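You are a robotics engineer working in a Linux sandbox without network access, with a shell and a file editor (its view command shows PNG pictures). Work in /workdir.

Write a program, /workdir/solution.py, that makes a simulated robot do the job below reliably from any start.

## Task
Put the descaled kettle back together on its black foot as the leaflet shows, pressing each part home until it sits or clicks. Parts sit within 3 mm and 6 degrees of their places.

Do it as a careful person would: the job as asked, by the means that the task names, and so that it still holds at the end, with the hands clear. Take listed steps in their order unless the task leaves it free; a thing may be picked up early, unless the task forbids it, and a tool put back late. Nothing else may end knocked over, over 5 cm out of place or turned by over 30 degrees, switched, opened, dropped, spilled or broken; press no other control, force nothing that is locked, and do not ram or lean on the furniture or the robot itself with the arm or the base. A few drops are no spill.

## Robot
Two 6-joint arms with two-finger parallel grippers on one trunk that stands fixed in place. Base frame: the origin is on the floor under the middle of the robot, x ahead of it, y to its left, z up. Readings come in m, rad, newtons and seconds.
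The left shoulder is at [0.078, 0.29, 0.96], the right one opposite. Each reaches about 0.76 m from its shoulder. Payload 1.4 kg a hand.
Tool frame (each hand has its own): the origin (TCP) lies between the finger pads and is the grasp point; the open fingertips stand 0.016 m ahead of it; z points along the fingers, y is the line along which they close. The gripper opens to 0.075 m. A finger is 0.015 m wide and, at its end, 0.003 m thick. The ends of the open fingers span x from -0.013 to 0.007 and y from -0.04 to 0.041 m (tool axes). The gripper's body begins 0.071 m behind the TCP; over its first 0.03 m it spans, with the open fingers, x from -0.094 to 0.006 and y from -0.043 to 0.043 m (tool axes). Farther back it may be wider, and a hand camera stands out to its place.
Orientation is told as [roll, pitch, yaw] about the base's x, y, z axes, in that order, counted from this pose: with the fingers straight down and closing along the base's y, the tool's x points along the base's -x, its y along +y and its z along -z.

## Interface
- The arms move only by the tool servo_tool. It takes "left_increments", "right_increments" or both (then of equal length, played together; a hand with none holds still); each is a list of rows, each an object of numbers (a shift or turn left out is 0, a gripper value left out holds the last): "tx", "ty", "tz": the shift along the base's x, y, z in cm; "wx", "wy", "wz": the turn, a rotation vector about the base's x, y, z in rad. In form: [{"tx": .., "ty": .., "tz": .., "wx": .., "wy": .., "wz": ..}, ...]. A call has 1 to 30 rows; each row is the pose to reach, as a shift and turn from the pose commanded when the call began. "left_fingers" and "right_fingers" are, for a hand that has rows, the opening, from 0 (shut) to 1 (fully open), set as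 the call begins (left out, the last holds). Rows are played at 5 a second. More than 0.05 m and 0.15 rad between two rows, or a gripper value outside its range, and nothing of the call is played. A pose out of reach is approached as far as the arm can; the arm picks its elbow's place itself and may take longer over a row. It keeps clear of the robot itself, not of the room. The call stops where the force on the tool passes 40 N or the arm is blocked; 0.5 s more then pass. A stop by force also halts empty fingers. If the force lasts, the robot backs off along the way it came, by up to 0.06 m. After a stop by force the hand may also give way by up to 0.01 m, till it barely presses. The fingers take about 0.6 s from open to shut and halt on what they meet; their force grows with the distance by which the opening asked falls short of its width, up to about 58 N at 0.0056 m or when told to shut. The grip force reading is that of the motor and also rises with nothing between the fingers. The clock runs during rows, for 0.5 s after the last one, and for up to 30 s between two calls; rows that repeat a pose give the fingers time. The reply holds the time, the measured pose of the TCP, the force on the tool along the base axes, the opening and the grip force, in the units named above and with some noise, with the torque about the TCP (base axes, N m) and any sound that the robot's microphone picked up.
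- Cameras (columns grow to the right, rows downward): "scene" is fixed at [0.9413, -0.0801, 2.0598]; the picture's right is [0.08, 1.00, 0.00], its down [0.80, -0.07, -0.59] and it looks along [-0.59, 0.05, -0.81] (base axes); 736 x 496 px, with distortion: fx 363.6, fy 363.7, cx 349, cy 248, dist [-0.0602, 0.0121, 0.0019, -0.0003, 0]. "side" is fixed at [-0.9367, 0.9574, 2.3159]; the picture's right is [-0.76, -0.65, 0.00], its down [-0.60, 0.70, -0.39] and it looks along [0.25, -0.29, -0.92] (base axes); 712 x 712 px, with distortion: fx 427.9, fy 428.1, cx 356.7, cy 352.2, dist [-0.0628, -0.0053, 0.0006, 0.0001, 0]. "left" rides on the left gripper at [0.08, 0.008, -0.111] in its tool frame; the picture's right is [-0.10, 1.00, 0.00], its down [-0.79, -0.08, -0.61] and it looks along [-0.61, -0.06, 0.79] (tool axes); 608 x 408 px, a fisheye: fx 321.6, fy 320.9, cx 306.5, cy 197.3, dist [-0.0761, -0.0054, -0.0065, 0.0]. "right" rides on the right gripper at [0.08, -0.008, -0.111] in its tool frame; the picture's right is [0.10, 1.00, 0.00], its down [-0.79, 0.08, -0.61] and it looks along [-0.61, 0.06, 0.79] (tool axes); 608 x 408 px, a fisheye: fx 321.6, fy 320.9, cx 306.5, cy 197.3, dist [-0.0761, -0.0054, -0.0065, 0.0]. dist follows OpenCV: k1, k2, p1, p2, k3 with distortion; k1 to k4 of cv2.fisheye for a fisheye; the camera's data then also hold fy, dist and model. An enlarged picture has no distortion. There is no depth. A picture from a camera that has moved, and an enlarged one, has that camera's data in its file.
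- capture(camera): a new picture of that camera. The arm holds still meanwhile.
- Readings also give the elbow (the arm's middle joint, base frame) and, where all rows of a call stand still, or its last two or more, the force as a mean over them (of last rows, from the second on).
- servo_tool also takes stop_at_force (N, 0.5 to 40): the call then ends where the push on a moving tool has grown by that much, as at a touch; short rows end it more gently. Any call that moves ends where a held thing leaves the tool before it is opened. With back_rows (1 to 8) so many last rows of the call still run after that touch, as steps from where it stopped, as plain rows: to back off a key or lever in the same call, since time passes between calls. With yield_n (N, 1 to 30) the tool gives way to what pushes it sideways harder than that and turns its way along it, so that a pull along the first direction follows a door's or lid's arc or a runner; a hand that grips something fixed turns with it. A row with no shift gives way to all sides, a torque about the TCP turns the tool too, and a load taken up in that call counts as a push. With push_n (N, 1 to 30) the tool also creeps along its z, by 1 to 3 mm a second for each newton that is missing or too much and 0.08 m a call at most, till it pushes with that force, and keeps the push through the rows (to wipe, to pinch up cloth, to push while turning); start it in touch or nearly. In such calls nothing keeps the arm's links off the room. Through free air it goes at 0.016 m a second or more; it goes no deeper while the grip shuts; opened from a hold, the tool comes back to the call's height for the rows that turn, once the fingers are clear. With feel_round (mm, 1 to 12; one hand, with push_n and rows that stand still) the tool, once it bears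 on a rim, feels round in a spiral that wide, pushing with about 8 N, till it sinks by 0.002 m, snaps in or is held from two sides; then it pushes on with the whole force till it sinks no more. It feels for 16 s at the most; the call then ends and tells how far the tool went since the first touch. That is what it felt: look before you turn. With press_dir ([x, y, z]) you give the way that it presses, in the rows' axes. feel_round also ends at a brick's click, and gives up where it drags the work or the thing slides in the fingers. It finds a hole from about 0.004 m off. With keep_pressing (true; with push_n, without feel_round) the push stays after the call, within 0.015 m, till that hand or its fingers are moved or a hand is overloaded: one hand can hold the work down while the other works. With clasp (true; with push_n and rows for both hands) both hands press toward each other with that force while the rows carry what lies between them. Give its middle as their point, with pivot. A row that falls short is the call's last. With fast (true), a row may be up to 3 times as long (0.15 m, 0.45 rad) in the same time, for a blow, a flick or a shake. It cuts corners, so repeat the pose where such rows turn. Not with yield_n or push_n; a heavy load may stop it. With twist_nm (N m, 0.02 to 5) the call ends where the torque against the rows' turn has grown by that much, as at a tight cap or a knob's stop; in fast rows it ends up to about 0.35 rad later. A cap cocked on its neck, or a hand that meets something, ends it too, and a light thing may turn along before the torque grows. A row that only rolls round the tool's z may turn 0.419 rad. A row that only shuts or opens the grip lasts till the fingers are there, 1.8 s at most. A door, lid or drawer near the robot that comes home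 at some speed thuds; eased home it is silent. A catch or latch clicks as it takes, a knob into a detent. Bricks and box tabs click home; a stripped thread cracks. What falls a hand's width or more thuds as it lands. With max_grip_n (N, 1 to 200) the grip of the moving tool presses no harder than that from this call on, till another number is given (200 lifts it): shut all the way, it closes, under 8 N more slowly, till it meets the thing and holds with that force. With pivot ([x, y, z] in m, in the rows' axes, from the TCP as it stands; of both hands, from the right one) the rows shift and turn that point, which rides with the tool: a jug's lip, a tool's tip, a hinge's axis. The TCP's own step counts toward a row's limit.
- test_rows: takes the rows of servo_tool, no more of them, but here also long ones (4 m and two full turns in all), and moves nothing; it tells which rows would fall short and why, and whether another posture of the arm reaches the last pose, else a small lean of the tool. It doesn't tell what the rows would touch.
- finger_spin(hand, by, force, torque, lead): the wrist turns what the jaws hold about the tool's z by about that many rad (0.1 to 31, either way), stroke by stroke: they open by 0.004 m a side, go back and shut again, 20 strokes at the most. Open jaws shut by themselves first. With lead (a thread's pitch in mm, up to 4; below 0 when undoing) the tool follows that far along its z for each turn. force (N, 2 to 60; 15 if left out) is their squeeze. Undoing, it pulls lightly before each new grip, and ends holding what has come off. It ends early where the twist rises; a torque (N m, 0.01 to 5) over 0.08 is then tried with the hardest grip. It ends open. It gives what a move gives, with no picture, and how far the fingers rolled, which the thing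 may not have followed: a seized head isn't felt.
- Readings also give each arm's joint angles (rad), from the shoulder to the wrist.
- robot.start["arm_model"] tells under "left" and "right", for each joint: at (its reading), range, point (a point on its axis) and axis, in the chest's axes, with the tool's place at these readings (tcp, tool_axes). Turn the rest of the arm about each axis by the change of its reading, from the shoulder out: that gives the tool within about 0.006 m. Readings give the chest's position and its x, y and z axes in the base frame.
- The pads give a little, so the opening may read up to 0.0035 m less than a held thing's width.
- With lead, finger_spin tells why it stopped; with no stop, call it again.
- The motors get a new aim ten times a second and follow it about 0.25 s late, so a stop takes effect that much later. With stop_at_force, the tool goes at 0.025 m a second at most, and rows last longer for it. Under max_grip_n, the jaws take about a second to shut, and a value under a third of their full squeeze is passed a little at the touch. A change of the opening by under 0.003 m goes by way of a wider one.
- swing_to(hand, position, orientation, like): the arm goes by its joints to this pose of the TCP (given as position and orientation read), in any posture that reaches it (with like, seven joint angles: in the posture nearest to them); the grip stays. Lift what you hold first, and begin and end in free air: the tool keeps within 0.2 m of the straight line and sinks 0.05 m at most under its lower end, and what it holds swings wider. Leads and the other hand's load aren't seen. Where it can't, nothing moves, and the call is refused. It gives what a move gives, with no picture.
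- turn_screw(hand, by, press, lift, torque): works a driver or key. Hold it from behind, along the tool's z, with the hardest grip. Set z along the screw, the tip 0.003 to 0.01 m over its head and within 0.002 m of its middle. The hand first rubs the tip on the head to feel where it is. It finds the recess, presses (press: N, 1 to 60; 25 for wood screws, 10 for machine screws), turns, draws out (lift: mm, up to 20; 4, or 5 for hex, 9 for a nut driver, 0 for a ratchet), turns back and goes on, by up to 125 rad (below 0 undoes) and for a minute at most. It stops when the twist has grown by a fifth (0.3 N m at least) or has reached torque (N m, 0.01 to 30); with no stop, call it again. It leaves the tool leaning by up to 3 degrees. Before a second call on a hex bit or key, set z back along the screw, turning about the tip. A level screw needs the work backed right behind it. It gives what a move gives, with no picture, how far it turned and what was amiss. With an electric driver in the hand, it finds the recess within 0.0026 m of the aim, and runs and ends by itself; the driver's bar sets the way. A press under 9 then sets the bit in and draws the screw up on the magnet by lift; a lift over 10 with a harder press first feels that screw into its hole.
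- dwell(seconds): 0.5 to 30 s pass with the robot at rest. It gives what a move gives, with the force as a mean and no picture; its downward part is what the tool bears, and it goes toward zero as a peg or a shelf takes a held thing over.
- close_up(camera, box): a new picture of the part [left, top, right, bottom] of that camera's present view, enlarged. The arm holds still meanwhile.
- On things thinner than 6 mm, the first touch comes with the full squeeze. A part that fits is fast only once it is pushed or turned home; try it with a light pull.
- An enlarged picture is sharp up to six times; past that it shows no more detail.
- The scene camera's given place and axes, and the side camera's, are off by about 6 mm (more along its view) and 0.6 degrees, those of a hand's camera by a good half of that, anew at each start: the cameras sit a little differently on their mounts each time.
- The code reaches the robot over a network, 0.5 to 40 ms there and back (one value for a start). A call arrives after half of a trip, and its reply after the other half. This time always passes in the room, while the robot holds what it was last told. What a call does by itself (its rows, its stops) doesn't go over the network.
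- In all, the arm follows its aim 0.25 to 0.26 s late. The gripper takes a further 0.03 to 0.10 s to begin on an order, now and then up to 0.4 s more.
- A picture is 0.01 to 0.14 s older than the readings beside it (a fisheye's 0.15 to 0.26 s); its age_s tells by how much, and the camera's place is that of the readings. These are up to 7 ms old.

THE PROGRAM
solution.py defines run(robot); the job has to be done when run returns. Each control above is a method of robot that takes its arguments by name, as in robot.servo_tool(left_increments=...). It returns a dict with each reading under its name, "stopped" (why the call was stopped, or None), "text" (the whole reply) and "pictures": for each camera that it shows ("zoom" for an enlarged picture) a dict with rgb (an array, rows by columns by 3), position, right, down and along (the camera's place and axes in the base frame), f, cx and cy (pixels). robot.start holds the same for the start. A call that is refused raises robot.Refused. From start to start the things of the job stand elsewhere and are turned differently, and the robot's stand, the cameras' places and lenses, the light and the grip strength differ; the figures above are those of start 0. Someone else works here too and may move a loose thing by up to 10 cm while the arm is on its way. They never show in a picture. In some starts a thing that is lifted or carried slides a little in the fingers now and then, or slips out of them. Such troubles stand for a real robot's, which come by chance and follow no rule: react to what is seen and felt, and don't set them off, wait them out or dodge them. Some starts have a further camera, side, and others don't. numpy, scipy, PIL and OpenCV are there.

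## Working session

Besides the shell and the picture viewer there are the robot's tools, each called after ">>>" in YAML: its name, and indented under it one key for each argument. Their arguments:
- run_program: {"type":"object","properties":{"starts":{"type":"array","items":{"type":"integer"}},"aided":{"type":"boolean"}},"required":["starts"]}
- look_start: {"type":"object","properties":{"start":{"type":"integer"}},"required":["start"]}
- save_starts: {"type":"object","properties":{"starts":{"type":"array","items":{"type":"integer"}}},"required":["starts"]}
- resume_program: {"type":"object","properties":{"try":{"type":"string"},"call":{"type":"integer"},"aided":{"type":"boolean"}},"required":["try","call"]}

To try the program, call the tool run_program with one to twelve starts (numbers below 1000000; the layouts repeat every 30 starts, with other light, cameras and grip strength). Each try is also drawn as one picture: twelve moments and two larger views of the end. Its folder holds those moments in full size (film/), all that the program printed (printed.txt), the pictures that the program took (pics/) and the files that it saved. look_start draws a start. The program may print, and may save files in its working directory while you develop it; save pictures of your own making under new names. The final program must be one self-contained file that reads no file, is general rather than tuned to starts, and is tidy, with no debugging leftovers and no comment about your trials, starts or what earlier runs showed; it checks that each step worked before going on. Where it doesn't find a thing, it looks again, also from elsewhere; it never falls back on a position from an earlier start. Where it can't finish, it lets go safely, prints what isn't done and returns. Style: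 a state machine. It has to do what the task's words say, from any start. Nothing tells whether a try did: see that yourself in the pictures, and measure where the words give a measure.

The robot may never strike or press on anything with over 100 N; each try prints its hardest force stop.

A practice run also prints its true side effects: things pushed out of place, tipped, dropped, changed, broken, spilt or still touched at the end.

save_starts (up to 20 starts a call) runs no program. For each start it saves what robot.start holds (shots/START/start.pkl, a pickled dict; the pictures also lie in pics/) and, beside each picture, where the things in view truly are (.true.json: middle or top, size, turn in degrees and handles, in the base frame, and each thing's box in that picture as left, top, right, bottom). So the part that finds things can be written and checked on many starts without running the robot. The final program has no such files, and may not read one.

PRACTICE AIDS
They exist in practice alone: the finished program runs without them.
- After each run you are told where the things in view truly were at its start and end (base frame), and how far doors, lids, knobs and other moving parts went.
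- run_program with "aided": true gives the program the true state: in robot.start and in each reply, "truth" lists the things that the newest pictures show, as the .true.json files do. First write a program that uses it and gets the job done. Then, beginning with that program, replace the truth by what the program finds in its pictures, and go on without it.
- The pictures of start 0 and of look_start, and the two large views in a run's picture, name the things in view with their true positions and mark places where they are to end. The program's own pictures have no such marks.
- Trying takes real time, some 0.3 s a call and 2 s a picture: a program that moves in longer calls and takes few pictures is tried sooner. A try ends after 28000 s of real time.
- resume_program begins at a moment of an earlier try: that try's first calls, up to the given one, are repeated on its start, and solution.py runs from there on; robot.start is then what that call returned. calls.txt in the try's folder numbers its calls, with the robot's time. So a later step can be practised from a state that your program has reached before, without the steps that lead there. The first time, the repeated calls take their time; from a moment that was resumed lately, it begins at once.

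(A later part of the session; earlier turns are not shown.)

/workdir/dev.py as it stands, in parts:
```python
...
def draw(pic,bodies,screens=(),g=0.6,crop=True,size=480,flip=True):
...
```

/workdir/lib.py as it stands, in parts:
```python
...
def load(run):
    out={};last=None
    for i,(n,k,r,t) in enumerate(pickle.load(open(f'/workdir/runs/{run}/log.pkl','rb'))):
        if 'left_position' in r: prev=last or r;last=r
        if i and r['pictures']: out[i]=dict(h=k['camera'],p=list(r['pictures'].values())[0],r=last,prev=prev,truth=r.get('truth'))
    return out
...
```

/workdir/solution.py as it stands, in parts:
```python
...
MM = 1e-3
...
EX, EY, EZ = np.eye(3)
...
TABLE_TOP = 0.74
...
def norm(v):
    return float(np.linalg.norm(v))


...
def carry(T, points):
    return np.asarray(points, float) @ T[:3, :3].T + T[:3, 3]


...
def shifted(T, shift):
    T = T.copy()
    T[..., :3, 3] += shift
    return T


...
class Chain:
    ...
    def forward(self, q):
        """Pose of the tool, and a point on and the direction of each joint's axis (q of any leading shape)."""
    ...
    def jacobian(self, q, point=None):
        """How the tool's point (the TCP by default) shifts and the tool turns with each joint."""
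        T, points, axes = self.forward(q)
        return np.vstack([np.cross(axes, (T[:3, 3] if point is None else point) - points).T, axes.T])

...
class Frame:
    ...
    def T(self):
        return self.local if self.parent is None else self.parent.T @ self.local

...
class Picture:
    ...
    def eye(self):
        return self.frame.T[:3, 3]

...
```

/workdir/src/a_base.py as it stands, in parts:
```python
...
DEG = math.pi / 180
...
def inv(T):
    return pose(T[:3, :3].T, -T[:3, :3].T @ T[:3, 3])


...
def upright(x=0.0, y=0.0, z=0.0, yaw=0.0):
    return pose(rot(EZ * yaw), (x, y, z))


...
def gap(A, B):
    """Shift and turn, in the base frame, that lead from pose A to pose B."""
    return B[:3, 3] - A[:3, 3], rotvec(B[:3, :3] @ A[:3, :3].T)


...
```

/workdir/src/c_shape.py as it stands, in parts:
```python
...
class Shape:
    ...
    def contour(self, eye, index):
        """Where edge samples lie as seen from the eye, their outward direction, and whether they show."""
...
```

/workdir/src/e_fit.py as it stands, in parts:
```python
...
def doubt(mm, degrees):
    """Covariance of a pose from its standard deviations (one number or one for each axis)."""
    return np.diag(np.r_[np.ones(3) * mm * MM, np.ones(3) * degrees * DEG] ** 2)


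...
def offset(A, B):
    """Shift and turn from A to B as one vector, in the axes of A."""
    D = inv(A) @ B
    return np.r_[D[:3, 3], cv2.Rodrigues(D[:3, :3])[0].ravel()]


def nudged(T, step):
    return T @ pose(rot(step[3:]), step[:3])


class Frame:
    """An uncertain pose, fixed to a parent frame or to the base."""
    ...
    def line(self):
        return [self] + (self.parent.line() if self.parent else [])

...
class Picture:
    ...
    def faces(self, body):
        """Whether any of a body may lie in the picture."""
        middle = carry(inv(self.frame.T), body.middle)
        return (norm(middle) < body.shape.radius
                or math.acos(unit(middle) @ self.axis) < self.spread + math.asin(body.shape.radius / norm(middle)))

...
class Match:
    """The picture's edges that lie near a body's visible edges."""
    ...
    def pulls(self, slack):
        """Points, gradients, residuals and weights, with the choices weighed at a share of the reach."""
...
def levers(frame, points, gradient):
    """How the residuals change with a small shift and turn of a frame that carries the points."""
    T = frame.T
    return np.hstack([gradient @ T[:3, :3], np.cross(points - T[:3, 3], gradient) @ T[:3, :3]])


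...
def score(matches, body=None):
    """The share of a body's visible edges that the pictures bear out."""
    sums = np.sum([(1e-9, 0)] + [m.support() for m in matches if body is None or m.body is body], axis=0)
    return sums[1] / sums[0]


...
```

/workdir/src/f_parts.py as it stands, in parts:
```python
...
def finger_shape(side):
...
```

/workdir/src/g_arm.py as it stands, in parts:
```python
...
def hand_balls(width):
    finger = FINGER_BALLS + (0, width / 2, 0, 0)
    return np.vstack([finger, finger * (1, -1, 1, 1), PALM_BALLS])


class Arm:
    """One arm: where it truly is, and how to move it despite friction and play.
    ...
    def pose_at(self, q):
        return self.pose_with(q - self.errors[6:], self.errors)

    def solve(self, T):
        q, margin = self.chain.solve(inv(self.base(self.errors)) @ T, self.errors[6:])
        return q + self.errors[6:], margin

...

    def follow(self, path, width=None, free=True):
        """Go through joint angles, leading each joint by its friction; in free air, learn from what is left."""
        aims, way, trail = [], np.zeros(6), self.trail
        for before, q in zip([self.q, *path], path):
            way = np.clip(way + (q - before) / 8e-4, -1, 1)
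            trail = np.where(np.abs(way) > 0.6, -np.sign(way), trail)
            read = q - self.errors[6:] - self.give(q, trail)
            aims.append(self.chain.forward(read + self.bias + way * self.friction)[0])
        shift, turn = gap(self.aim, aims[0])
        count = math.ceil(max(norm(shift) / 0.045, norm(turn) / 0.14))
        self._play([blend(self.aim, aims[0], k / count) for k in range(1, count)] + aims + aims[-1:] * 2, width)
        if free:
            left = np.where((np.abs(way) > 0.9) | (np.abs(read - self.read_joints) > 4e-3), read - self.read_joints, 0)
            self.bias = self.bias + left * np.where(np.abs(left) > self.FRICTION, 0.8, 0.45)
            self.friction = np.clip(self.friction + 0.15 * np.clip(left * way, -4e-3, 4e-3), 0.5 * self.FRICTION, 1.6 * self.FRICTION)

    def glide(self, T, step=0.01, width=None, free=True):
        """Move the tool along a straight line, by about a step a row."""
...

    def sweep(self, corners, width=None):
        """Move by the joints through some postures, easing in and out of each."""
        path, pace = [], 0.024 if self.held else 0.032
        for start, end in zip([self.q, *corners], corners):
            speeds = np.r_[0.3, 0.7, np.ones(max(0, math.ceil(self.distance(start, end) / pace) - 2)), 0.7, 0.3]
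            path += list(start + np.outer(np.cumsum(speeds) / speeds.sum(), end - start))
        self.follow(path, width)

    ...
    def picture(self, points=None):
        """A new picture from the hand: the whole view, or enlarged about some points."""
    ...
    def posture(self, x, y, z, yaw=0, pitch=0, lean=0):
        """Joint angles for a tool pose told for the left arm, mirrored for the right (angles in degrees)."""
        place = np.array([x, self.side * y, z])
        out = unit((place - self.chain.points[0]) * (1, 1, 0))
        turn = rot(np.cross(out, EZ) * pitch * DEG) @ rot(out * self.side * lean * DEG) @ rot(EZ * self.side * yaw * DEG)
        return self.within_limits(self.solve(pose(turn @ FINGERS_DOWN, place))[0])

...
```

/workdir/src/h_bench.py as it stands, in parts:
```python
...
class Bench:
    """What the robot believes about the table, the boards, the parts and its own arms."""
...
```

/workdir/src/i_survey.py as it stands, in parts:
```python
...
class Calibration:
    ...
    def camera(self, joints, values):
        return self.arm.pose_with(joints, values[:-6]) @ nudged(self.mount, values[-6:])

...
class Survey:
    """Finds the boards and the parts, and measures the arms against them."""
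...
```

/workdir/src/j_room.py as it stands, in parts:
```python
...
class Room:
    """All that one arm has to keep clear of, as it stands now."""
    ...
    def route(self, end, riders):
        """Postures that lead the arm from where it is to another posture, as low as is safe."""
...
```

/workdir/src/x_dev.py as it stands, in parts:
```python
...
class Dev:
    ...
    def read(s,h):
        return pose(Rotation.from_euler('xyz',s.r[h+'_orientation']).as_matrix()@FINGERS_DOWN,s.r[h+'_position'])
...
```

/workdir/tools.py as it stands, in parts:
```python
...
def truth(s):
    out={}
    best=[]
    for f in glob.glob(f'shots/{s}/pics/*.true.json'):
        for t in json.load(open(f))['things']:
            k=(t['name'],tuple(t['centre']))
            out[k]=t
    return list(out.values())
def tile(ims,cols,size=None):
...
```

```bash
cd /workdir && python3 - <<'E'
p='/workdir/src/g_arm.py';s=open(p).read()
s=s.replace('''    def follow(self, path, width=None, free=True):
        """Go through joint angles, leading each joint by its friction; in free air, learn from what is left."""
        aims, way, trail = [], np.zeros(6), self.trail
        for before, q in zip([self.q, *path], path):
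''','''    def follow(self, path, width=None, free=True, leads=0.0):
        """Go through joint angles, leading each joint by its friction; in free air, learn from what is left."""
        aims, way, trail = [], np.zeros(6), self.trail
        for before, q, lead in zip([self.q, *path], path, np.broadcast_to(leads, np.shape(path))):
''').replace("self.chain.forward(read + self.bias + way * self.friction)[0]","self.chain.forward(read + self.bias + way * self.friction + lead)[0]")
s=s.replace('''    def sweep(self''','''    def settle(self, T, point=(0, 0, 0), tolerance=0.4 * MM):
        """Go on correcting until a point that rides with the tool is where a pose would have it."""
        for _ in range(5):
            if norm((carry(T, point) - carry(self.tool.T, point)) * (1, 1, 0.5)) < tolerance:
                break
            self.glide(T)
            tolerance *= 1.15

    def sweep(self''')
open(p,'w').write(s)
E
cat > src/l_eyes.py <<'E'


# ------------------------------------------------------------- close looks

CUBE = np.vstack([np.eye(3), -np.eye(3)])


def around(body, margin):
    """Points that frame a body with a margin."""
    skin = body.shape.skin[body.shape.skin_rank < 80 / len(body.shape.skin)]
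    return (carry(body.T, skin)[:, None] + CUBE * margin).reshape(-1, 3)


class Look:
    """Enlarged pictures from one or both hands, and the poses that they put right."""

    REACHES = (4, 2.5, 1.5, 0.9, 0.6)

    def __init__(self, bench, arms, points):
        self.bench, self.tools = bench, [arm.tool for arm in arms]
        self.pictures = [arm.picture(points) for arm in arms]

    def fit(self, bodies, free, reaches=REACHES, priors=None):
        """Fit some frames and the hands' own slop; the frames keep what has been learnt of them."""
        priors = (priors or [frame.local for frame in free]) + [np.eye(4)] * len(self.tools)
        _, covariance = fit(self.pictures, bodies, self.bench.screens, free + self.tools, reaches, priors)
        for i, frame in enumerate(free):
            frame.covariance = covariance[6 * i:6 * i + 6, 6 * i:6 * i + 6]

    def verdict(self, body):
        return verdict(self.pictures, body, self.bench.screens)
E
git init -q . 2>/dev/null; mv src/x_dev.py old_dev.py
cat > src/y_dev.py <<'E'


# ---- dev only
import pickle, os, sys, time, glob, traceback
np.set_printoptions(precision=2, suppress=True, linewidth=200)
class Spy:
    def __init__(s, r, n=0): s.r = r; s.n = n; s.start = r.start; s.Refused = r.Refused; s.t = 0; s.truth = {}
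    def __getattr__(s, k):
        def f(**kw):
            s.n += 1
            o = getattr(s.r, k)(**kw)
            s.t = o.get('time_s', s.t)
            for t in o.get('truth') or []: s.truth[t['name']] = t
            if k == 'servo_tool':
                extra = [l for l in o['text'].split('\n') if not l.startswith(('left_', 'right_', 'time_s', 'chest', 'truth'))]
                extra = ' | '.join(extra)
                if extra not in SEEN or o['stopped'] or 'ound' in extra: print('   [%d] %s' % (s.n, extra[:300]))
                SEEN.add(extra)
            return o
        return f
SEEN = set()
def frames_of(b):
    F = {'rack': b.boards[0], 'board': b.boards[1]}
    F.update({p.name: p for p in b.parts})
    for a in b.arms: F.update({a.name + k: f for k, f in dict(flange=a.flange, tool=a.tool, camera=a.camera, f0=a.fingers[0], f1=a.fingers[1]).items()})
    return F
PLAIN = (int, float, bool, str, np.ndarray, np.floating, np.bool_, type(None), Counter)
def state_of(b):
    F = frames_of(b); N = {id(f): k for k, f in F.items()}
    S = {k: ({x: v for x, v in vars(f).items() if isinstance(v, PLAIN) and x not in ('seat', 'parent', 'shape', 'host')}, N.get(id(f.parent))) for k, f in F.items()}
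    A = [({x: v for x, v in vars(a).items() if isinstance(v, PLAIN) and x != 'held'}, {k: v for k, v in a.reply.items() if k != 'pictures'}, a.held and a.held.name) for a in b.arms]
    return pickle.loads(pickle.dumps((S, A)))
def restore(b, st):
    F = frames_of(b)
    for k, (v, par) in st[0].items(): vars(F[k]).update(v); F[k].parent = F.get(par)
    for a, (v, r, h) in zip(b.arms, st[1]): vars(a).update(v); a.reply = r; a.held = F.get(h)
def save(b, tag, **more):
    print('== %s  call %d  t %.0f cpu %.0f' % (tag, b.robot.n, b.robot.t, time.process_time()), flush=True)
    pickle.dump((state_of(b), more), open('state_%d.pkl' % b.robot.n, 'wb'))
def resume(robot, run, call):
    spy = Spy(robot, call); spy.start = pickle.load(open('/workdir/runs/%s/start.pkl' % run, 'rb'))
    pickle.dump(spy.start, open('start.pkl', 'wb'))
    b = Bench(spy); st, more = pickle.load(open('/workdir/runs/%s/state_%d.pkl' % (run, call), 'rb')); restore(b, st)
    return b, more
def fresh(robot):
    pickle.dump(robot.start, open('start.pkl', 'wb'))
    return Bench(Spy(robot))
_look = Look.__init__; _fit = Look.fit
def look_init(s, bench, arms, *a, **k):
    _look(s, bench, arms, *a, **k); s.n = bench.robot.n; s.names = [x.name for x in arms]; s.before = state_of(bench); dump(s, [])
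def dump(s, bodies):
    pics = [(n, cv2.imencode('.jpg', p.levels[0], [1, 95, cv2.IMWRITE_JPEG_SAMPLING_FACTOR, cv2.IMWRITE_JPEG_SAMPLING_FACTOR_444])[1], vars(p.lens)) for n, p in zip(s.names, s.pictures)]
    pickle.dump(dict(pics=pics, before=s.before, after=state_of(s.bench), bodies=[getattr(b, 'name', 'rack') for b in bodies], truth=s.bench.robot.truth), open('look_%04d.pkl' % s.n, 'wb'))
def look_fit(s, bodies, *a, **k):
    r = _fit(s, bodies, *a, **k); dump(s, bodies); return r
Look.__init__ = look_init; Look.fit = look_fit
E
cat > /tmp/e.py <<'E'

def run(robot):
    b=fresh(robot);Survey(b).run();save(b,'survey')
    L=[]
    for a in b.arms:
      for (x,y,pitch) in ((.45,0.09,0),(.66,-.15,30)) if a.side<0 else ((.45,0.09,0),):
        if a.side<0 and pitch==0: x,y=.37,-.135
        q=a.posture(x,y*a.side,TABLE_TOP+.03,-20,pitch);r=Room(b,a).route(q,hand_balls(0.0));print(a.name,r and len(r))
        if not r: continue
        a.sweep(r,0.0);T=a.pose_at(q);a.settle(T);log=[]
        for d in list(np.arange(4,20,2))+[23,27,33,40,50,40,27,18,14,10,0]:
            try: a.glide(shifted(T,-EZ*d*MM),free=d<9 and len(log)<5)
            except Setback as e: print(e)
            tip=carry(a.tool.T,[(7,0,16),(-5.2,0,16)]*np.array(MM));qc=a.chain.solve(a.aim)[0]
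            tau=a.chain.jacobian(a.read_joints).T@np.r_[a.force,a.reply[a.name+'_torque']]
            print('%3d tip %.1f'%(d,(tip[:,2].min()-TABLE_TOP)*1e3),(a.tool.T[:2,3]-T[:2,3])*1e3,a.force,((qc-a.read_joints)*1e3).round(0),tau);log.append((qc,a.read_joints,tau))
        L.append(log);a.sweep(Room(b,a).route(a.parked,hand_balls(0)))
    pickle.dump(L,open('stiff.pkl','wb'))
E
cat > mk.sh <<'E'
cd /workdir; cat src/[a-w]_*.py src/y_dev.py ${1:-/tmp/e.py} > solution.py; python3 -m py_compile solution.py
E
sh mk.sh
```

```text
(no output)
```

>>> run_program:
  starts: [0]
  aided: true

```text
start 0: the program ran to its end; ended at 225 s after 131 calls; force stops 0; side effects: none; picture: runs/010_start0/film.png
truly, at the start (base frame, m): kettle foot middle [0.555, -0.026, 0.765], turned 176.0 degrees; control block middle [0.483, -0.515, 0.747], turned -151.0 degrees; heating plate middle [0.398, -0.021, 0.753], turned -92.0 degrees; seal ring middle [0.426, 0.431, 0.756], turned -108.0 degrees; limescale filter middle [0.4, -0.543, 0.744], turned 139.0 degrees; steam pipe middle [0.538, -0.215, 0.783], turned -90.0 degrees; water gauge middle [0.518, -0.275, 0.796], turned -90.0 degrees; thermostat middle [0.342, -0.428, 0.749], turned 129.0 degrees; thermostat middle [0.532, -0.415, 0.757], turned 121.0 degrees; steel jug middle [0.467, 0.225, 0.81], turned 32.0 degrees; kettle handle middle [0.357, -0.234, 0.761], turned -138.0 degrees; switch block middle [0.472, -0.249, 0.758], turned -153.0 degrees; pilot lens middle [0.586, -0.173, 0.749], turned 149.0 degrees; rocker cap middle [0.568, -0.458, 0.748], turned -52.0 degrees; dished lid middle [0.613, -0.326, 0.763], turned -177.0 degrees; lid knob middle [0.524, -0.129, 0.75], turned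 -39.0 degrees
truly, at the end (base frame, m): kettle foot middle [0.555, -0.026, 0.765], turned 176.0 degrees; control block middle [0.483, -0.515, 0.747], turned -151.0 degrees; heating plate middle [0.398, -0.021, 0.753], turned -92.0 degrees; seal ring middle [0.426, 0.431, 0.756], turned -108.0 degrees; limescale filter middle [0.4, -0.543, 0.744], turned 139.0 degrees; steam pipe middle [0.538, -0.215, 0.783], turned -90.0 degrees; water gauge middle [0.518, -0.275, 0.796], turned -90.0 degrees; thermostat middle [0.342, -0.428, 0.749], turned 129.0 degrees; thermostat middle [0.532, -0.415, 0.757], turned 121.0 degrees; steel jug middle [0.467, 0.225, 0.81], turned 32.0 degrees; kettle handle middle [0.357, -0.234, 0.761], turned -138.0 degrees; switch block middle [0.472, -0.249, 0.758], turned -153.0 degrees; pilot lens middle [0.586, -0.173, 0.749], turned 149.0 degrees; rocker cap middle [0.568, -0.458, 0.748], turned -52.0 degrees; dished lid middle [0.613, -0.326, 0.763], turned -177.0 degrees; lid knob middle [0.524, -0.129, 0.75], turned -39.0 degrees
0.19  0.1 ]
 14 tip 2.8 [-0.33 -0.26] [3.1 0.8 0.4] [  2.  -1.   5. -16.   7.  -3.] [-0.36 -0.67 -1.22 -0.65  0.11  0.03]
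 10 tip 3.6 [-0.35 -0.26] [ 2.3  1.2 -1. ] [ 3. -8.  3. -6.  7. -3.] [-0.05 -0.14 -0.83 -0.61 -0.04  0.02]
  0 tip 11.0 [-0.05 -0.12] [ 3.   2.9 -3. ] [  2. -15.  -8.   8.   8.  -3.] [ 0.31  0.21 -1.12 -1.08 -0.16  0.12]
   [103] right joints allow a turn about the tool's z of: [2.094, -1.92]
right 1
  4 tip 9.5 [ 0.34 -0.25] [0.4 0.1 0.9] [  2.  12. -12.   1.   2.   4.] [ 0.07 -0.6  -0.4  -0.16 -0.04 -0.07]
  6 tip 2.3 [-1.36 -0.66] [7.2 1.7 2.2] [  2.  14. -17.  11.  -8.  -9.] [-0.18 -2.73 -2.66 -1.86  0.02 -0.01]
  8 tip 5.4 [-1.03 -0.54] [-5.  -2.3  0.7] [  3.  19. -25.   8.  -4. -11.] [-0.6   0.62  1.17  1.17  0.19  0.01]
 10 tip 4.2 [2.1  0.03] [4.1 0.9 1.1] [  3.  19. -24.  14.  -4.  -6.] [-0.21 -1.44 -1.44 -1.03  0.07  0.04]
 12 tip 1.7 [ 0.44 -0.25] [-8.3 -2.4  0.8] [  3.  22. -22.  14.  -4.   2.] [-0.03  1.12  1.9   1.79  0.04 -0.03]
 14 tip 2.5 [1.82 1.22] [4.2 0.9 2. ] [  1.  22. -21.   9.  -5.  -7.] [-0.18 -1.94 -1.72 -1.07  0.01  0.03]
 16 tip 1.0 [1.11 0.15] [-9.4 -2.6  2.3] [ -6.  26. -18.   7.  -4.   9.] [-0.02  0.44  1.67  1.9   0.07 -0.02]
 18 tip 1.5 [2.77 0.61] [-3.3 -1.6  1.8] [-5. 21. -8. -3. -5.  5.] [-0.39 -0.39  0.3   0.63  0.11 -0.04]
 23 tip 0.3 [2.72 0.61] [9.1 2.6 5. ] [-0. 31. -3. -8. -4.  5.] [ 0.09 -4.66 -3.98 -2.4  -0.03 -0.05]
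 27 tip -0.4 [2.62 0.58] [3.4 0.3 6.5] [ -0.  38.  -5. -13.  -4.   5.] [-0.37 -4.56 -3.11 -1.37  0.11 -0.05]
 33 tip -0.5 [3.27 0.76] [5.1 1.1 7.1] [  0.  42.  11. -33.  -3.   5.] [-0.14 -5.21 -3.71 -1.76  0.06 -0.08]
 40 tip -0.7 [3.32 0.77] [3.6 0.9 9.8] [  0.  54.  12. -47.  -3.   5.] [ 0.01 -6.4  -4.11 -1.54  0.06 -0.12]
 50 tip -2.2 [3.26 0.74] [ 0.  -0.4 12.3] [  2.  70.  16. -68.  -3.   5.] [-0.23 -7.28 -4.12 -1.05  0.12 -0.05]
 40 tip -0.3 [3.35 0.78] [6.9 1.7 9.3] [  1.  52.  18. -52.  -3.   5.] [-0.08 -6.8  -4.85 -2.29  0.05 -0.09]
 27 tip 0.3 [3.37 0.79] [5.8 1.4 6.1] [ -0.  31.  12. -23.  -4.   5.] [-0.07 -4.8  -3.61 -1.88  0.03 -0.08]
 18 tip 2.4 [3.06 0.72] [4.5 2.  0.7] [  0.   9. -12.   6.  -4.   5.] [ 0.49 -1.38 -1.52 -1.18 -0.11 -0.02]
 14 tip 1.8 [2.77 0.64] [7.7 2.4 2.1] [ -1.  22. -18.  19.  -4.   5.] [ 0.2  -2.74 -2.73 -1.92 -0.05 -0.04]
 10 tip 2.7 [1.13 0.32] [-5.6 -1.9 -0.7] [  1.   4. -38.  26.  -4.   2.] [-0.24  1.5   1.72  1.33  0.09  0.01]
  0 tip 5.5 [-2.13 -0.77] [-1.1  0.  -2.8] [ -2.  -4. -47.  27.  -5.  -6.] [ 0.12  1.83  1.19  0.46 -0.05  0.09]
```

```bash
cd /workdir && grep -v "allow a turn" runs/010_start0/printed.txt | head -48 | cut -c1-200; python3 - <<'E'
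import pickle,numpy as np
L=pickle.load(open('/workdir/runs/010_start0/stiff.pkl','rb'))
for log in L:
    qc,q,t=map(np.array,zip(*log))
    print([np.polyfit(qc[:,j]-q[:,j],t[:,j],1).round(1) for j in range(6)])
E
```

```text
== survey  call 53  t 85 cpu 14
left 2
  4 tip 8.4 [-0.84  0.62] [0.1 0.3 1. ] [-5. 13.  3.  1. -4.  6.] [-0.12 -0.4  -0.16  0.07  0.07 -0.03]
  6 tip 7.6 [ 0.54 -0.16] [-5.5  1.5  1.1] [-1. 10. -7. -4. -1.  5.] [ 0.59  0.68  1.64  1.43 -0.17 -0.01]
  8 tip 6.8 [ 0.29 -0.01] [ 2.3 -1.2  1.5] [ 0.  3.  6. -4. -0. -5.] [-0.02 -1.12 -1.1  -0.52  0.03  0.03]
 10 tip 4.6 [-0.17  0.25] [ 1.1 -0.7  1.6] [-1. 17. -1.  1. -0. -5.] [ 0.03 -0.89 -0.69 -0.19 -0.04  0.02]
 12 tip 2.5 [ 1.12 -0.24] [-3.8  2.   0.5] [ 2. 10. -2. -4. -0. -2.] [ 0.03  0.67  1.32  1.06 -0.02 -0.05]
 14 tip 2.5 [ 0.88 -0.81] [ 2.5 -1.1  3. ] [ -0.  14.  12. -11.  -2.   8.] [-0.1  -1.82 -1.46 -0.51 -0.02  0.02]
 16 tip 2.5 [ 0.81 -0.99] [ 2.7 -1.9  3.6] [ -7.  18.  14. -16.  -1.   3.] [ 0.23 -2.12 -1.69 -0.55 -0.08 -0.01]
 18 tip 2.1 [ 0.25 -0.7 ] [-3.2  0.   3.8] [ -7.  21.  13. -21.  -1.  -9.] [ 0.61 -1.12  0.12  0.77 -0.26  0.1 ]
 23 tip 2.1 [ 0.35 -0.75] [-2.3 -0.1  4.8] [ -7.  30.  16. -31.  -1.  -9.] [ 0.49 -1.66 -0.3   0.66 -0.19  0.06]
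 27 tip 1.2 [-0.01 -0.55] [-3.6  1.4  7.1] [ -6.  36.  18. -40.  -1.  -9.] [ 0.19 -2.32 -0.19  1.15 -0.06  0.  ]
 33 tip 1.2 [-0.01 -0.55] [-4.9  3.2  8.4] [ -5.  48.  20. -54.  -1.  -9.] [-0.22 -2.49  0.19  1.65  0.12 -0.07]
 40 tip 0.8 [ 0.21 -0.67] [-7.2  3.5 10.6] [ -4.  60.  23. -70.   1.  -9.] [ 0.12 -3.02  0.45  2.24 -0.   -0.03]
 50 tip 0.4 [-0.37 -0.36] [-3.8  3.3 15.2] [ -3.  81.  22. -91.  -2.  -9.] [-0.55 -5.52 -1.37  1.78  0.17 -0.02]
 40 tip 1.2 [-0.01 -0.55] [-1.6  0.3 11.6] [ -4.  62.  21. -70.  -1.  -9.] [ 0.15 -4.64 -1.75  0.85 -0.09  0.07]
 27 tip 1.3 [-0.1  -0.51] [ 1.5 -1.7  7.8] [ -6.  36.  18. -42.  -1.  -7.] [ 0.29 -3.73 -2.17 -0.14 -0.13  0.11]
 18 tip 2.5 [ 0.81 -1.  ] [ 0.1 -2.3  4.2] [ -7.  21.  15. -21.   1.  -7.] [ 0.8  -2.01 -1.18 -0.09 -0.33  0.16]
 14 tip 1.9 [ 0.93 -0.35] [-5.1  2.3  2.3] [ -5.  12.  13. -14.  -0.  -8.] [ 0.15  0.08  1.31  1.36  0.01 -0.01]
 10 tip 2.8 [-0.22  0.43] [ 1.1 -1.4 -0.8] [ -1. -11.  10.   1.   2.  -3.] [ 0.3  -0.06 -0.45 -0.5  -0.1   0.05]
  0 tip 10.8 [ 0.4  -0.03] [ 4.5 -3.2 -2.4] [ -1. -18.   1.   2.  -1.   6.] [ 0.35 -0.03 -1.28 -1.41 -0.11  0.03]
right 1
  4 tip 10.8 [0.18 0.48] [-0.5  0.6  1.2] [-0. 12.  5. -5. -6. -7.] [ 0.23 -0.35 -0.11  0.1  -0.06  0.07]
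  6 tip 8.0 [0.11 0.32] [ 0.  -0.3  1.7] [ 1. 17. -5.  5.  5. -4.] [-0.07 -0.5  -0.18  0.13 -0.03 -0.03]
  8 tip 7.2 [-0.48 -0.67] [-1.5 -1.5  0.8] [ -1.  15. -11.   2.   3.   7.] [-0.17  0.1   0.65  0.48  0.07 -0.07]
 10 tip 4.5 [0.52 0.16] [-2.4 -1.7  1.8] [ 3. 16.  0. -1. -7.  3.] [-0.11 -0.06  0.83  0.72  0.08 -0.01]
 12 tip 2.9 [-0.35 -0.34] [-0.2 -0.7  2.6] [ 1. 16.  1. -7. -5. -9.] [-0.2  -0.82 -0.27  0.15  0.17 -0.01]
 14 tip 2.8 [ 0.06 -0.11] [-0.1  0.1  4.3] [  2.  21.   2. -11.  -5.  -9.] [ 0.01 -1.46 -0.72  0.11  0.01  0.04]
 16 tip 2.2 [-0.28 -0.31] [-1.6 -2.1  5.2] [  2.  24.   3. -17.  -5.  -9.] [-0.4  -1.26  0.12  0.74  0.15 -0.02]
 18 tip 2.2 [-0.28 -0.31] [-0.8 -0.9  5.7] [  2.  29.   4. -23.  -5.  -9.] [-0.19 -1.7  -0.49  0.43  0.1   0.03]
 23 tip 2.1 [ 0.13 -0.08] [-2.4 -0.7  8.3] [  3.  41.   6. -35.  -5.  -9.] [ 0.17 -2.33 -0.42  0.8  -0.11  0.06]
 27 tip 1.4 [-0.22 -0.28] [-3.3 -1.4  9.8] [  3.  49.   8. -47.  -5.  -9.] [ 0.13 -2.6  -0.19  1.13 -0.13  0.03]
 33 tip 0.7 [-0.4   0.16] [-3.7 -1.9 13.5] [  1.  63.   9. -62.  -5.  -8.] [ 0.01 -3.69 -0.52  1.41 -0.06  0.05]
 40 tip 0.3 [-0.61  0.04] [-4.2 -2.4 17.3] [  1.  78.  14. -86.  -5.  -8.] [-0.03 -4.8  -0.83  1.73  0.    0.01]
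 50 tip -0.2 [-0.18  0.46] [-4.4 -1.8 23.1] [  -1.   97.   27. -125.   -4.   -8.] [ 0.16 -6.81 -1.82  1.89 -0.13  0.07]
 40 tip 0.5 [-0.22  0.38] [-1.   0.6 17.2] [  -4.   71.   27. -100.    7.   -6.] [ 0.27 -5.68 -2.55  0.7  -0.24  0.13]
 27 tip 1.6 [0.13 0.03] [ 1.3  1.3 11.2] [ -4.  40.  24. -65.   7.  -7.] [ 0.14 -4.08 -2.48 -0.01 -0.09  0.06]
 18 tip 2.3 [ 0.05 -0.06] [2.6 2.  5.8] [  2.  24.  13. -32.   7.  -6.] [ 0.09 -2.59 -2.23 -0.58 -0.19  0.1 ]
 14 tip 2.8 [-0.33 -0.26] [3.1 0.8 0.4] [  2.  -1.   5. -16.   7.  -3.] [-0.36 -0.67 -1.22 -0.65  0.11  0.03]
 10 tip 3.6 [-0.35 -0.26] [ 2.3  1.2 -1. ] [ 3. -8.  3. -6.  7. -3.] [-0.05 -0.14 -0.83 -0.61 -0.04  0.02]
  0 tip 11.0 [-0.05 -0.12] [ 3.   2.9 -3. ] [  2. -15.  -8.   8.   8.  -3.] [ 0.31  0.21 -1.12 -1.08 -0.16  0.12]
right 1
  4 tip 9.5 [ 0.34 -0.25] [0.4 0.1 0.9] [  2.  12. -12.   1.   2.   4.] [ 0.07 -0.6  -0.4  -0.16 -0.04 -0.07]
  6 tip 2.3 [-1.36 -0.66] [7.2 1.7 2.2] [  2.  14. -17.  11.  -8.  -9.] [-0.18 -2.73 -2.66 -1.86  0.02 -0.01]
  8 tip 5.4 [-1.03 -0.54] [-5.  -2.3  0.7] [  3.  19. -25.   8.  -4. -11.] [-0.6   0.62  1.17  1.17  0.19  0.01]
 10 tip 4.2 [2.1  0.03] [4.1 0.9 1.1] [  3.  19. -24.  14.  -4.  -6.] [-0.21 -1.44 -1.44 -1.03  0.07  0.04]
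 12 tip 1.7 [ 0.44 -0.25] [-8.3 -2.4  0.8] [  3.  22. -22.  14.  -4.   2.] [-0.03  1.12  1.9   1.79  0.04 -0.03]
 14 tip 2.5 [1.82 1.22] [4.2 0.9 2. ] [  1.  22. -21.   9.  -5.  -7.] [-0.18 -1.94 -1.72 -1.07  0.01  0.03]
[array([-33.6,   0.1]), array([-60.1,  -0.2]), array([-46.5,   0.1]), array([-22.7,  -0.1]), array([-39.3,  -0.1]), array([-2.3,  0. ])]
[array([-33.,   0.]), array([-65.5,  -0. ]), array([-70. ,  -0.3]), array([-14.1,  -0.1]), array([-8.1, -0. ]), array([-4.8,  0. ])]
[array([-13.1,  -0.1]), array([-138.9,    1.3]), array([-102. ,   -2.7]), array([25.2, -0.5]), array([-5.2,  0. ]), array([-6., -0.])]
```

```bash
cd /workdir && cat >> dev.py <<'E'
def dimfit(V,makers,groups,reaches=(2,1.5,1,.7,.5),fixed=(),sig=1.5,spacing=4):
    """V: dict of dims; makers: {key: fn()->Shape}; groups: list of dict(items=[(picture,body,screens)], free=[frames], priors); body.key names its maker."""
    names=[k for k in V if k not in fixed];x0=np.array([V[k] for k in names],float);K=len(names)
    for g in groups: g.setdefault('priors',[f.local for f in g['free']])
    def assign(S):
        for g in groups:
            for _,b,scr in g['items']:
                for x in [b]+list(scr):
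                    if getattr(x,'key',None) in S: x.shape=S[x.key]
    for reach in reaches:
        S={};DC={}
        for key,mk in makers.items():
            s0=S[key]=mk();ds=[]
            for k in names:
                for e in (1e-4,-1e-4):
                    V[k]+=e;s=mk();V[k]-=e
                    if len(s.core)==len(s0.core) and np.abs(s.core-s0.core).max()<1e-5: ds.append(((s.core-s0.core)/e,(s.rounding-s0.rounding)/e));break
                else: ds.append((0*s0.core,0*s0.rounding))
            DC[key]=np.array([d[0] for d in ds]),np.array([d[1] for d in ds])
        assign(S)
        for g in groups: g['m']=[m for m in (Match(p,b,sc,reach*MM,spacing) for p,b,sc in g['items'] if p.faces(b)) if m.count]
        for slack in (.6,.45,.3,.2,.15):
            H0=np.eye(K)/sig**2;g0=(np.array([V[k] for k in names])-x0)/sig**2;back=[]
            for g in groups:
                F=g['free'];n=K+6*len(F);H=np.zeros((n,n));r=np.zeros(n)
                H[K:,K:]=np.linalg.inv(linalg.block_diag(*[f.covariance for f in F]));r[K:]=H[K:,K:]@np.concatenate([offset(p,f.local) for p,f in zip(g['priors'],F)])
                for m in g['m']:
                    pts,gr,res,w=m.pulls(slack);J=np.zeros((m.count,n));b=m.body;T=b.T
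                    if getattr(b,'key',None) in DC:
                        out=b.shape.contour(carry(inv(T),m.picture.eye),m.index)[1];dc,dr=DC[b.key]
                        J[:,:K]=((dc[:,m.index]+dr[:,m.index,None]*out)*(gr@T[:3,:3])).sum(2).T
                    for j,f in enumerate(F):
                        sg=(f in b.line())-(f in m.picture.frame.line())
                        if sg: J[:,K+6*j:K+6*j+6]=sg*levers(f,pts,gr)
                    H+=(J.T*w)@J;r+=J.T@(w*res)
                Hi=np.linalg.inv(H[K:,K:]);H0+=H[:K,:K]-H[:K,K:]@Hi@H[K:,:K];g0+=r[:K]-H[:K,K:]@Hi@r[K:];back.append((Hi,H[K:,:K],r[K:]))
            st=-np.linalg.solve(H0,g0)
            for k,d in zip(names,st): V[k]+=float(d)
            for key,s in S.items(): s.core=s.core+np.tensordot(st,DC[key][0],1);s.rounding=s.rounding+st@DC[key][1]
            for g,(Hi,B,r) in zip(groups,back):
                d=-Hi@(r+B@st)
                for j,f in enumerate(g['free']): f.local=nudged(f.local,d[6*j:6*j+6])
    sd=np.sqrt(np.diag(np.linalg.inv(H0)))
    print(', '.join('%s=%.2f%s'%(k,V[k],'?' if s>.4 else '') for k,s in zip(names,sd)),'|',' '.join('%.0f'%(100*score([m for m in g['m'] if getattr(m.body,'key',None) in S])) for g in groups))
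    assign({k:mk() for k,mk in makers.items()})
E
cat > /tmp/f.py <<'E'
exec(open('/workdir/dev.py').read())
V=dict(b0=-5.2,i0=-.5,o0=2.4,z1=-9.4,b1=-27.7,i1=-.1,o1=6.1,b2=-62.8,i2=2.1,o2=22.2)
def mk(side):
    def f():
        global FINGER
        FINGER=np.array([(16,V['b0'],V['i0'],V['o0']),(V['z1'],V['b1'],V['i1'],V['o1']),(-48.6,V['b2'],V['i2'],V['o2'])]);return finger_shape(side)
    return f
G=[]
for s in (0,3,5,6,9,10,12,14,17,18):
    D=pickle.load(open(f'runs/009_start{s}/survey.pkl','rb'));S=pickle.load(open(f'runs/009_start{s}/state.pkl','rb'))
    class R: start=D['start']
    for i,n in enumerate(('left','right')):
        a=Arm(R,n);cam=Frame(S['mounts'][i],None,doubt(3.5,.25));items=[]
        for v in D['fingers'][2*i:2*i+2]:
            p=Picture(v['data'],cam,(150,155,130));w=v['reply'][n+'_gripper_width'];fs=[Frame(upright(y=sd*w/2),shape=a.fingers[0].shape) for sd in (1,-1)];print('%.1f'%(w*1e3),end=' ')
            for f,sd in zip(fs,(1,-1)): f.key=sd;items.append((p,f,fs))
        G.append(dict(items=items,free=[cam],priors=[a.camera.local]))
o=lambda:np.array([np.r_[gap(g['priors'][0],g['free'][0].local)[0]*1e3,gap(g['priors'][0],g['free'][0].local)[1]/DEG] for g in G])
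print('\n',o().mean(0),o().std(0))
dimfit(V,{1:mk(1),-1:mk(-1)},G,(2.5,2,1.5,1,.7))
print(o().mean(0),o().std(0))
cv2.imwrite('/tmp/a.png',tile([draw(g['items'][k][0],g['items'][k][2],g['items'][k][2],size=700,crop=False) for g in G[1:2] for k in (0,2)],2))
E
python3 /tmp/f.py
```

```text
70.1 11.8 70.1 11.5 70.0 11.9 70.0 11.9 70.0 11.6 70.0 12.2 70.1 11.5 70.1 11.8 70.0 11.5 70.0 11.8 70.0 12.2 70.0 11.6 70.0 11.9 70.0 11.9 70.1 12.1 70.1 12.1 70.0 12.3 70.0 12.5 70.0 12.1 70.0 12.2 
 [ 0.32 -0.5   1.16 -0.1  -0.09  0.01] [2.1  1.84 2.92 0.25 0.17 0.16]
b0=-5.46, i0=-0.04, o0=2.99, z1=-11.40, b1=-29.42?, i1=0.43, o1=7.77, b2=-62.80?, i2=2.10?, o2=23.33 | 96 99 95 90 94 88 98 97 90 94 95 92 99 93 87 86 97 96 92 93
[ 1.82 -0.54 -0.46 -0.09  0.04  0.03] [2.22 1.76 3.34 0.23 0.1  0.17]
```

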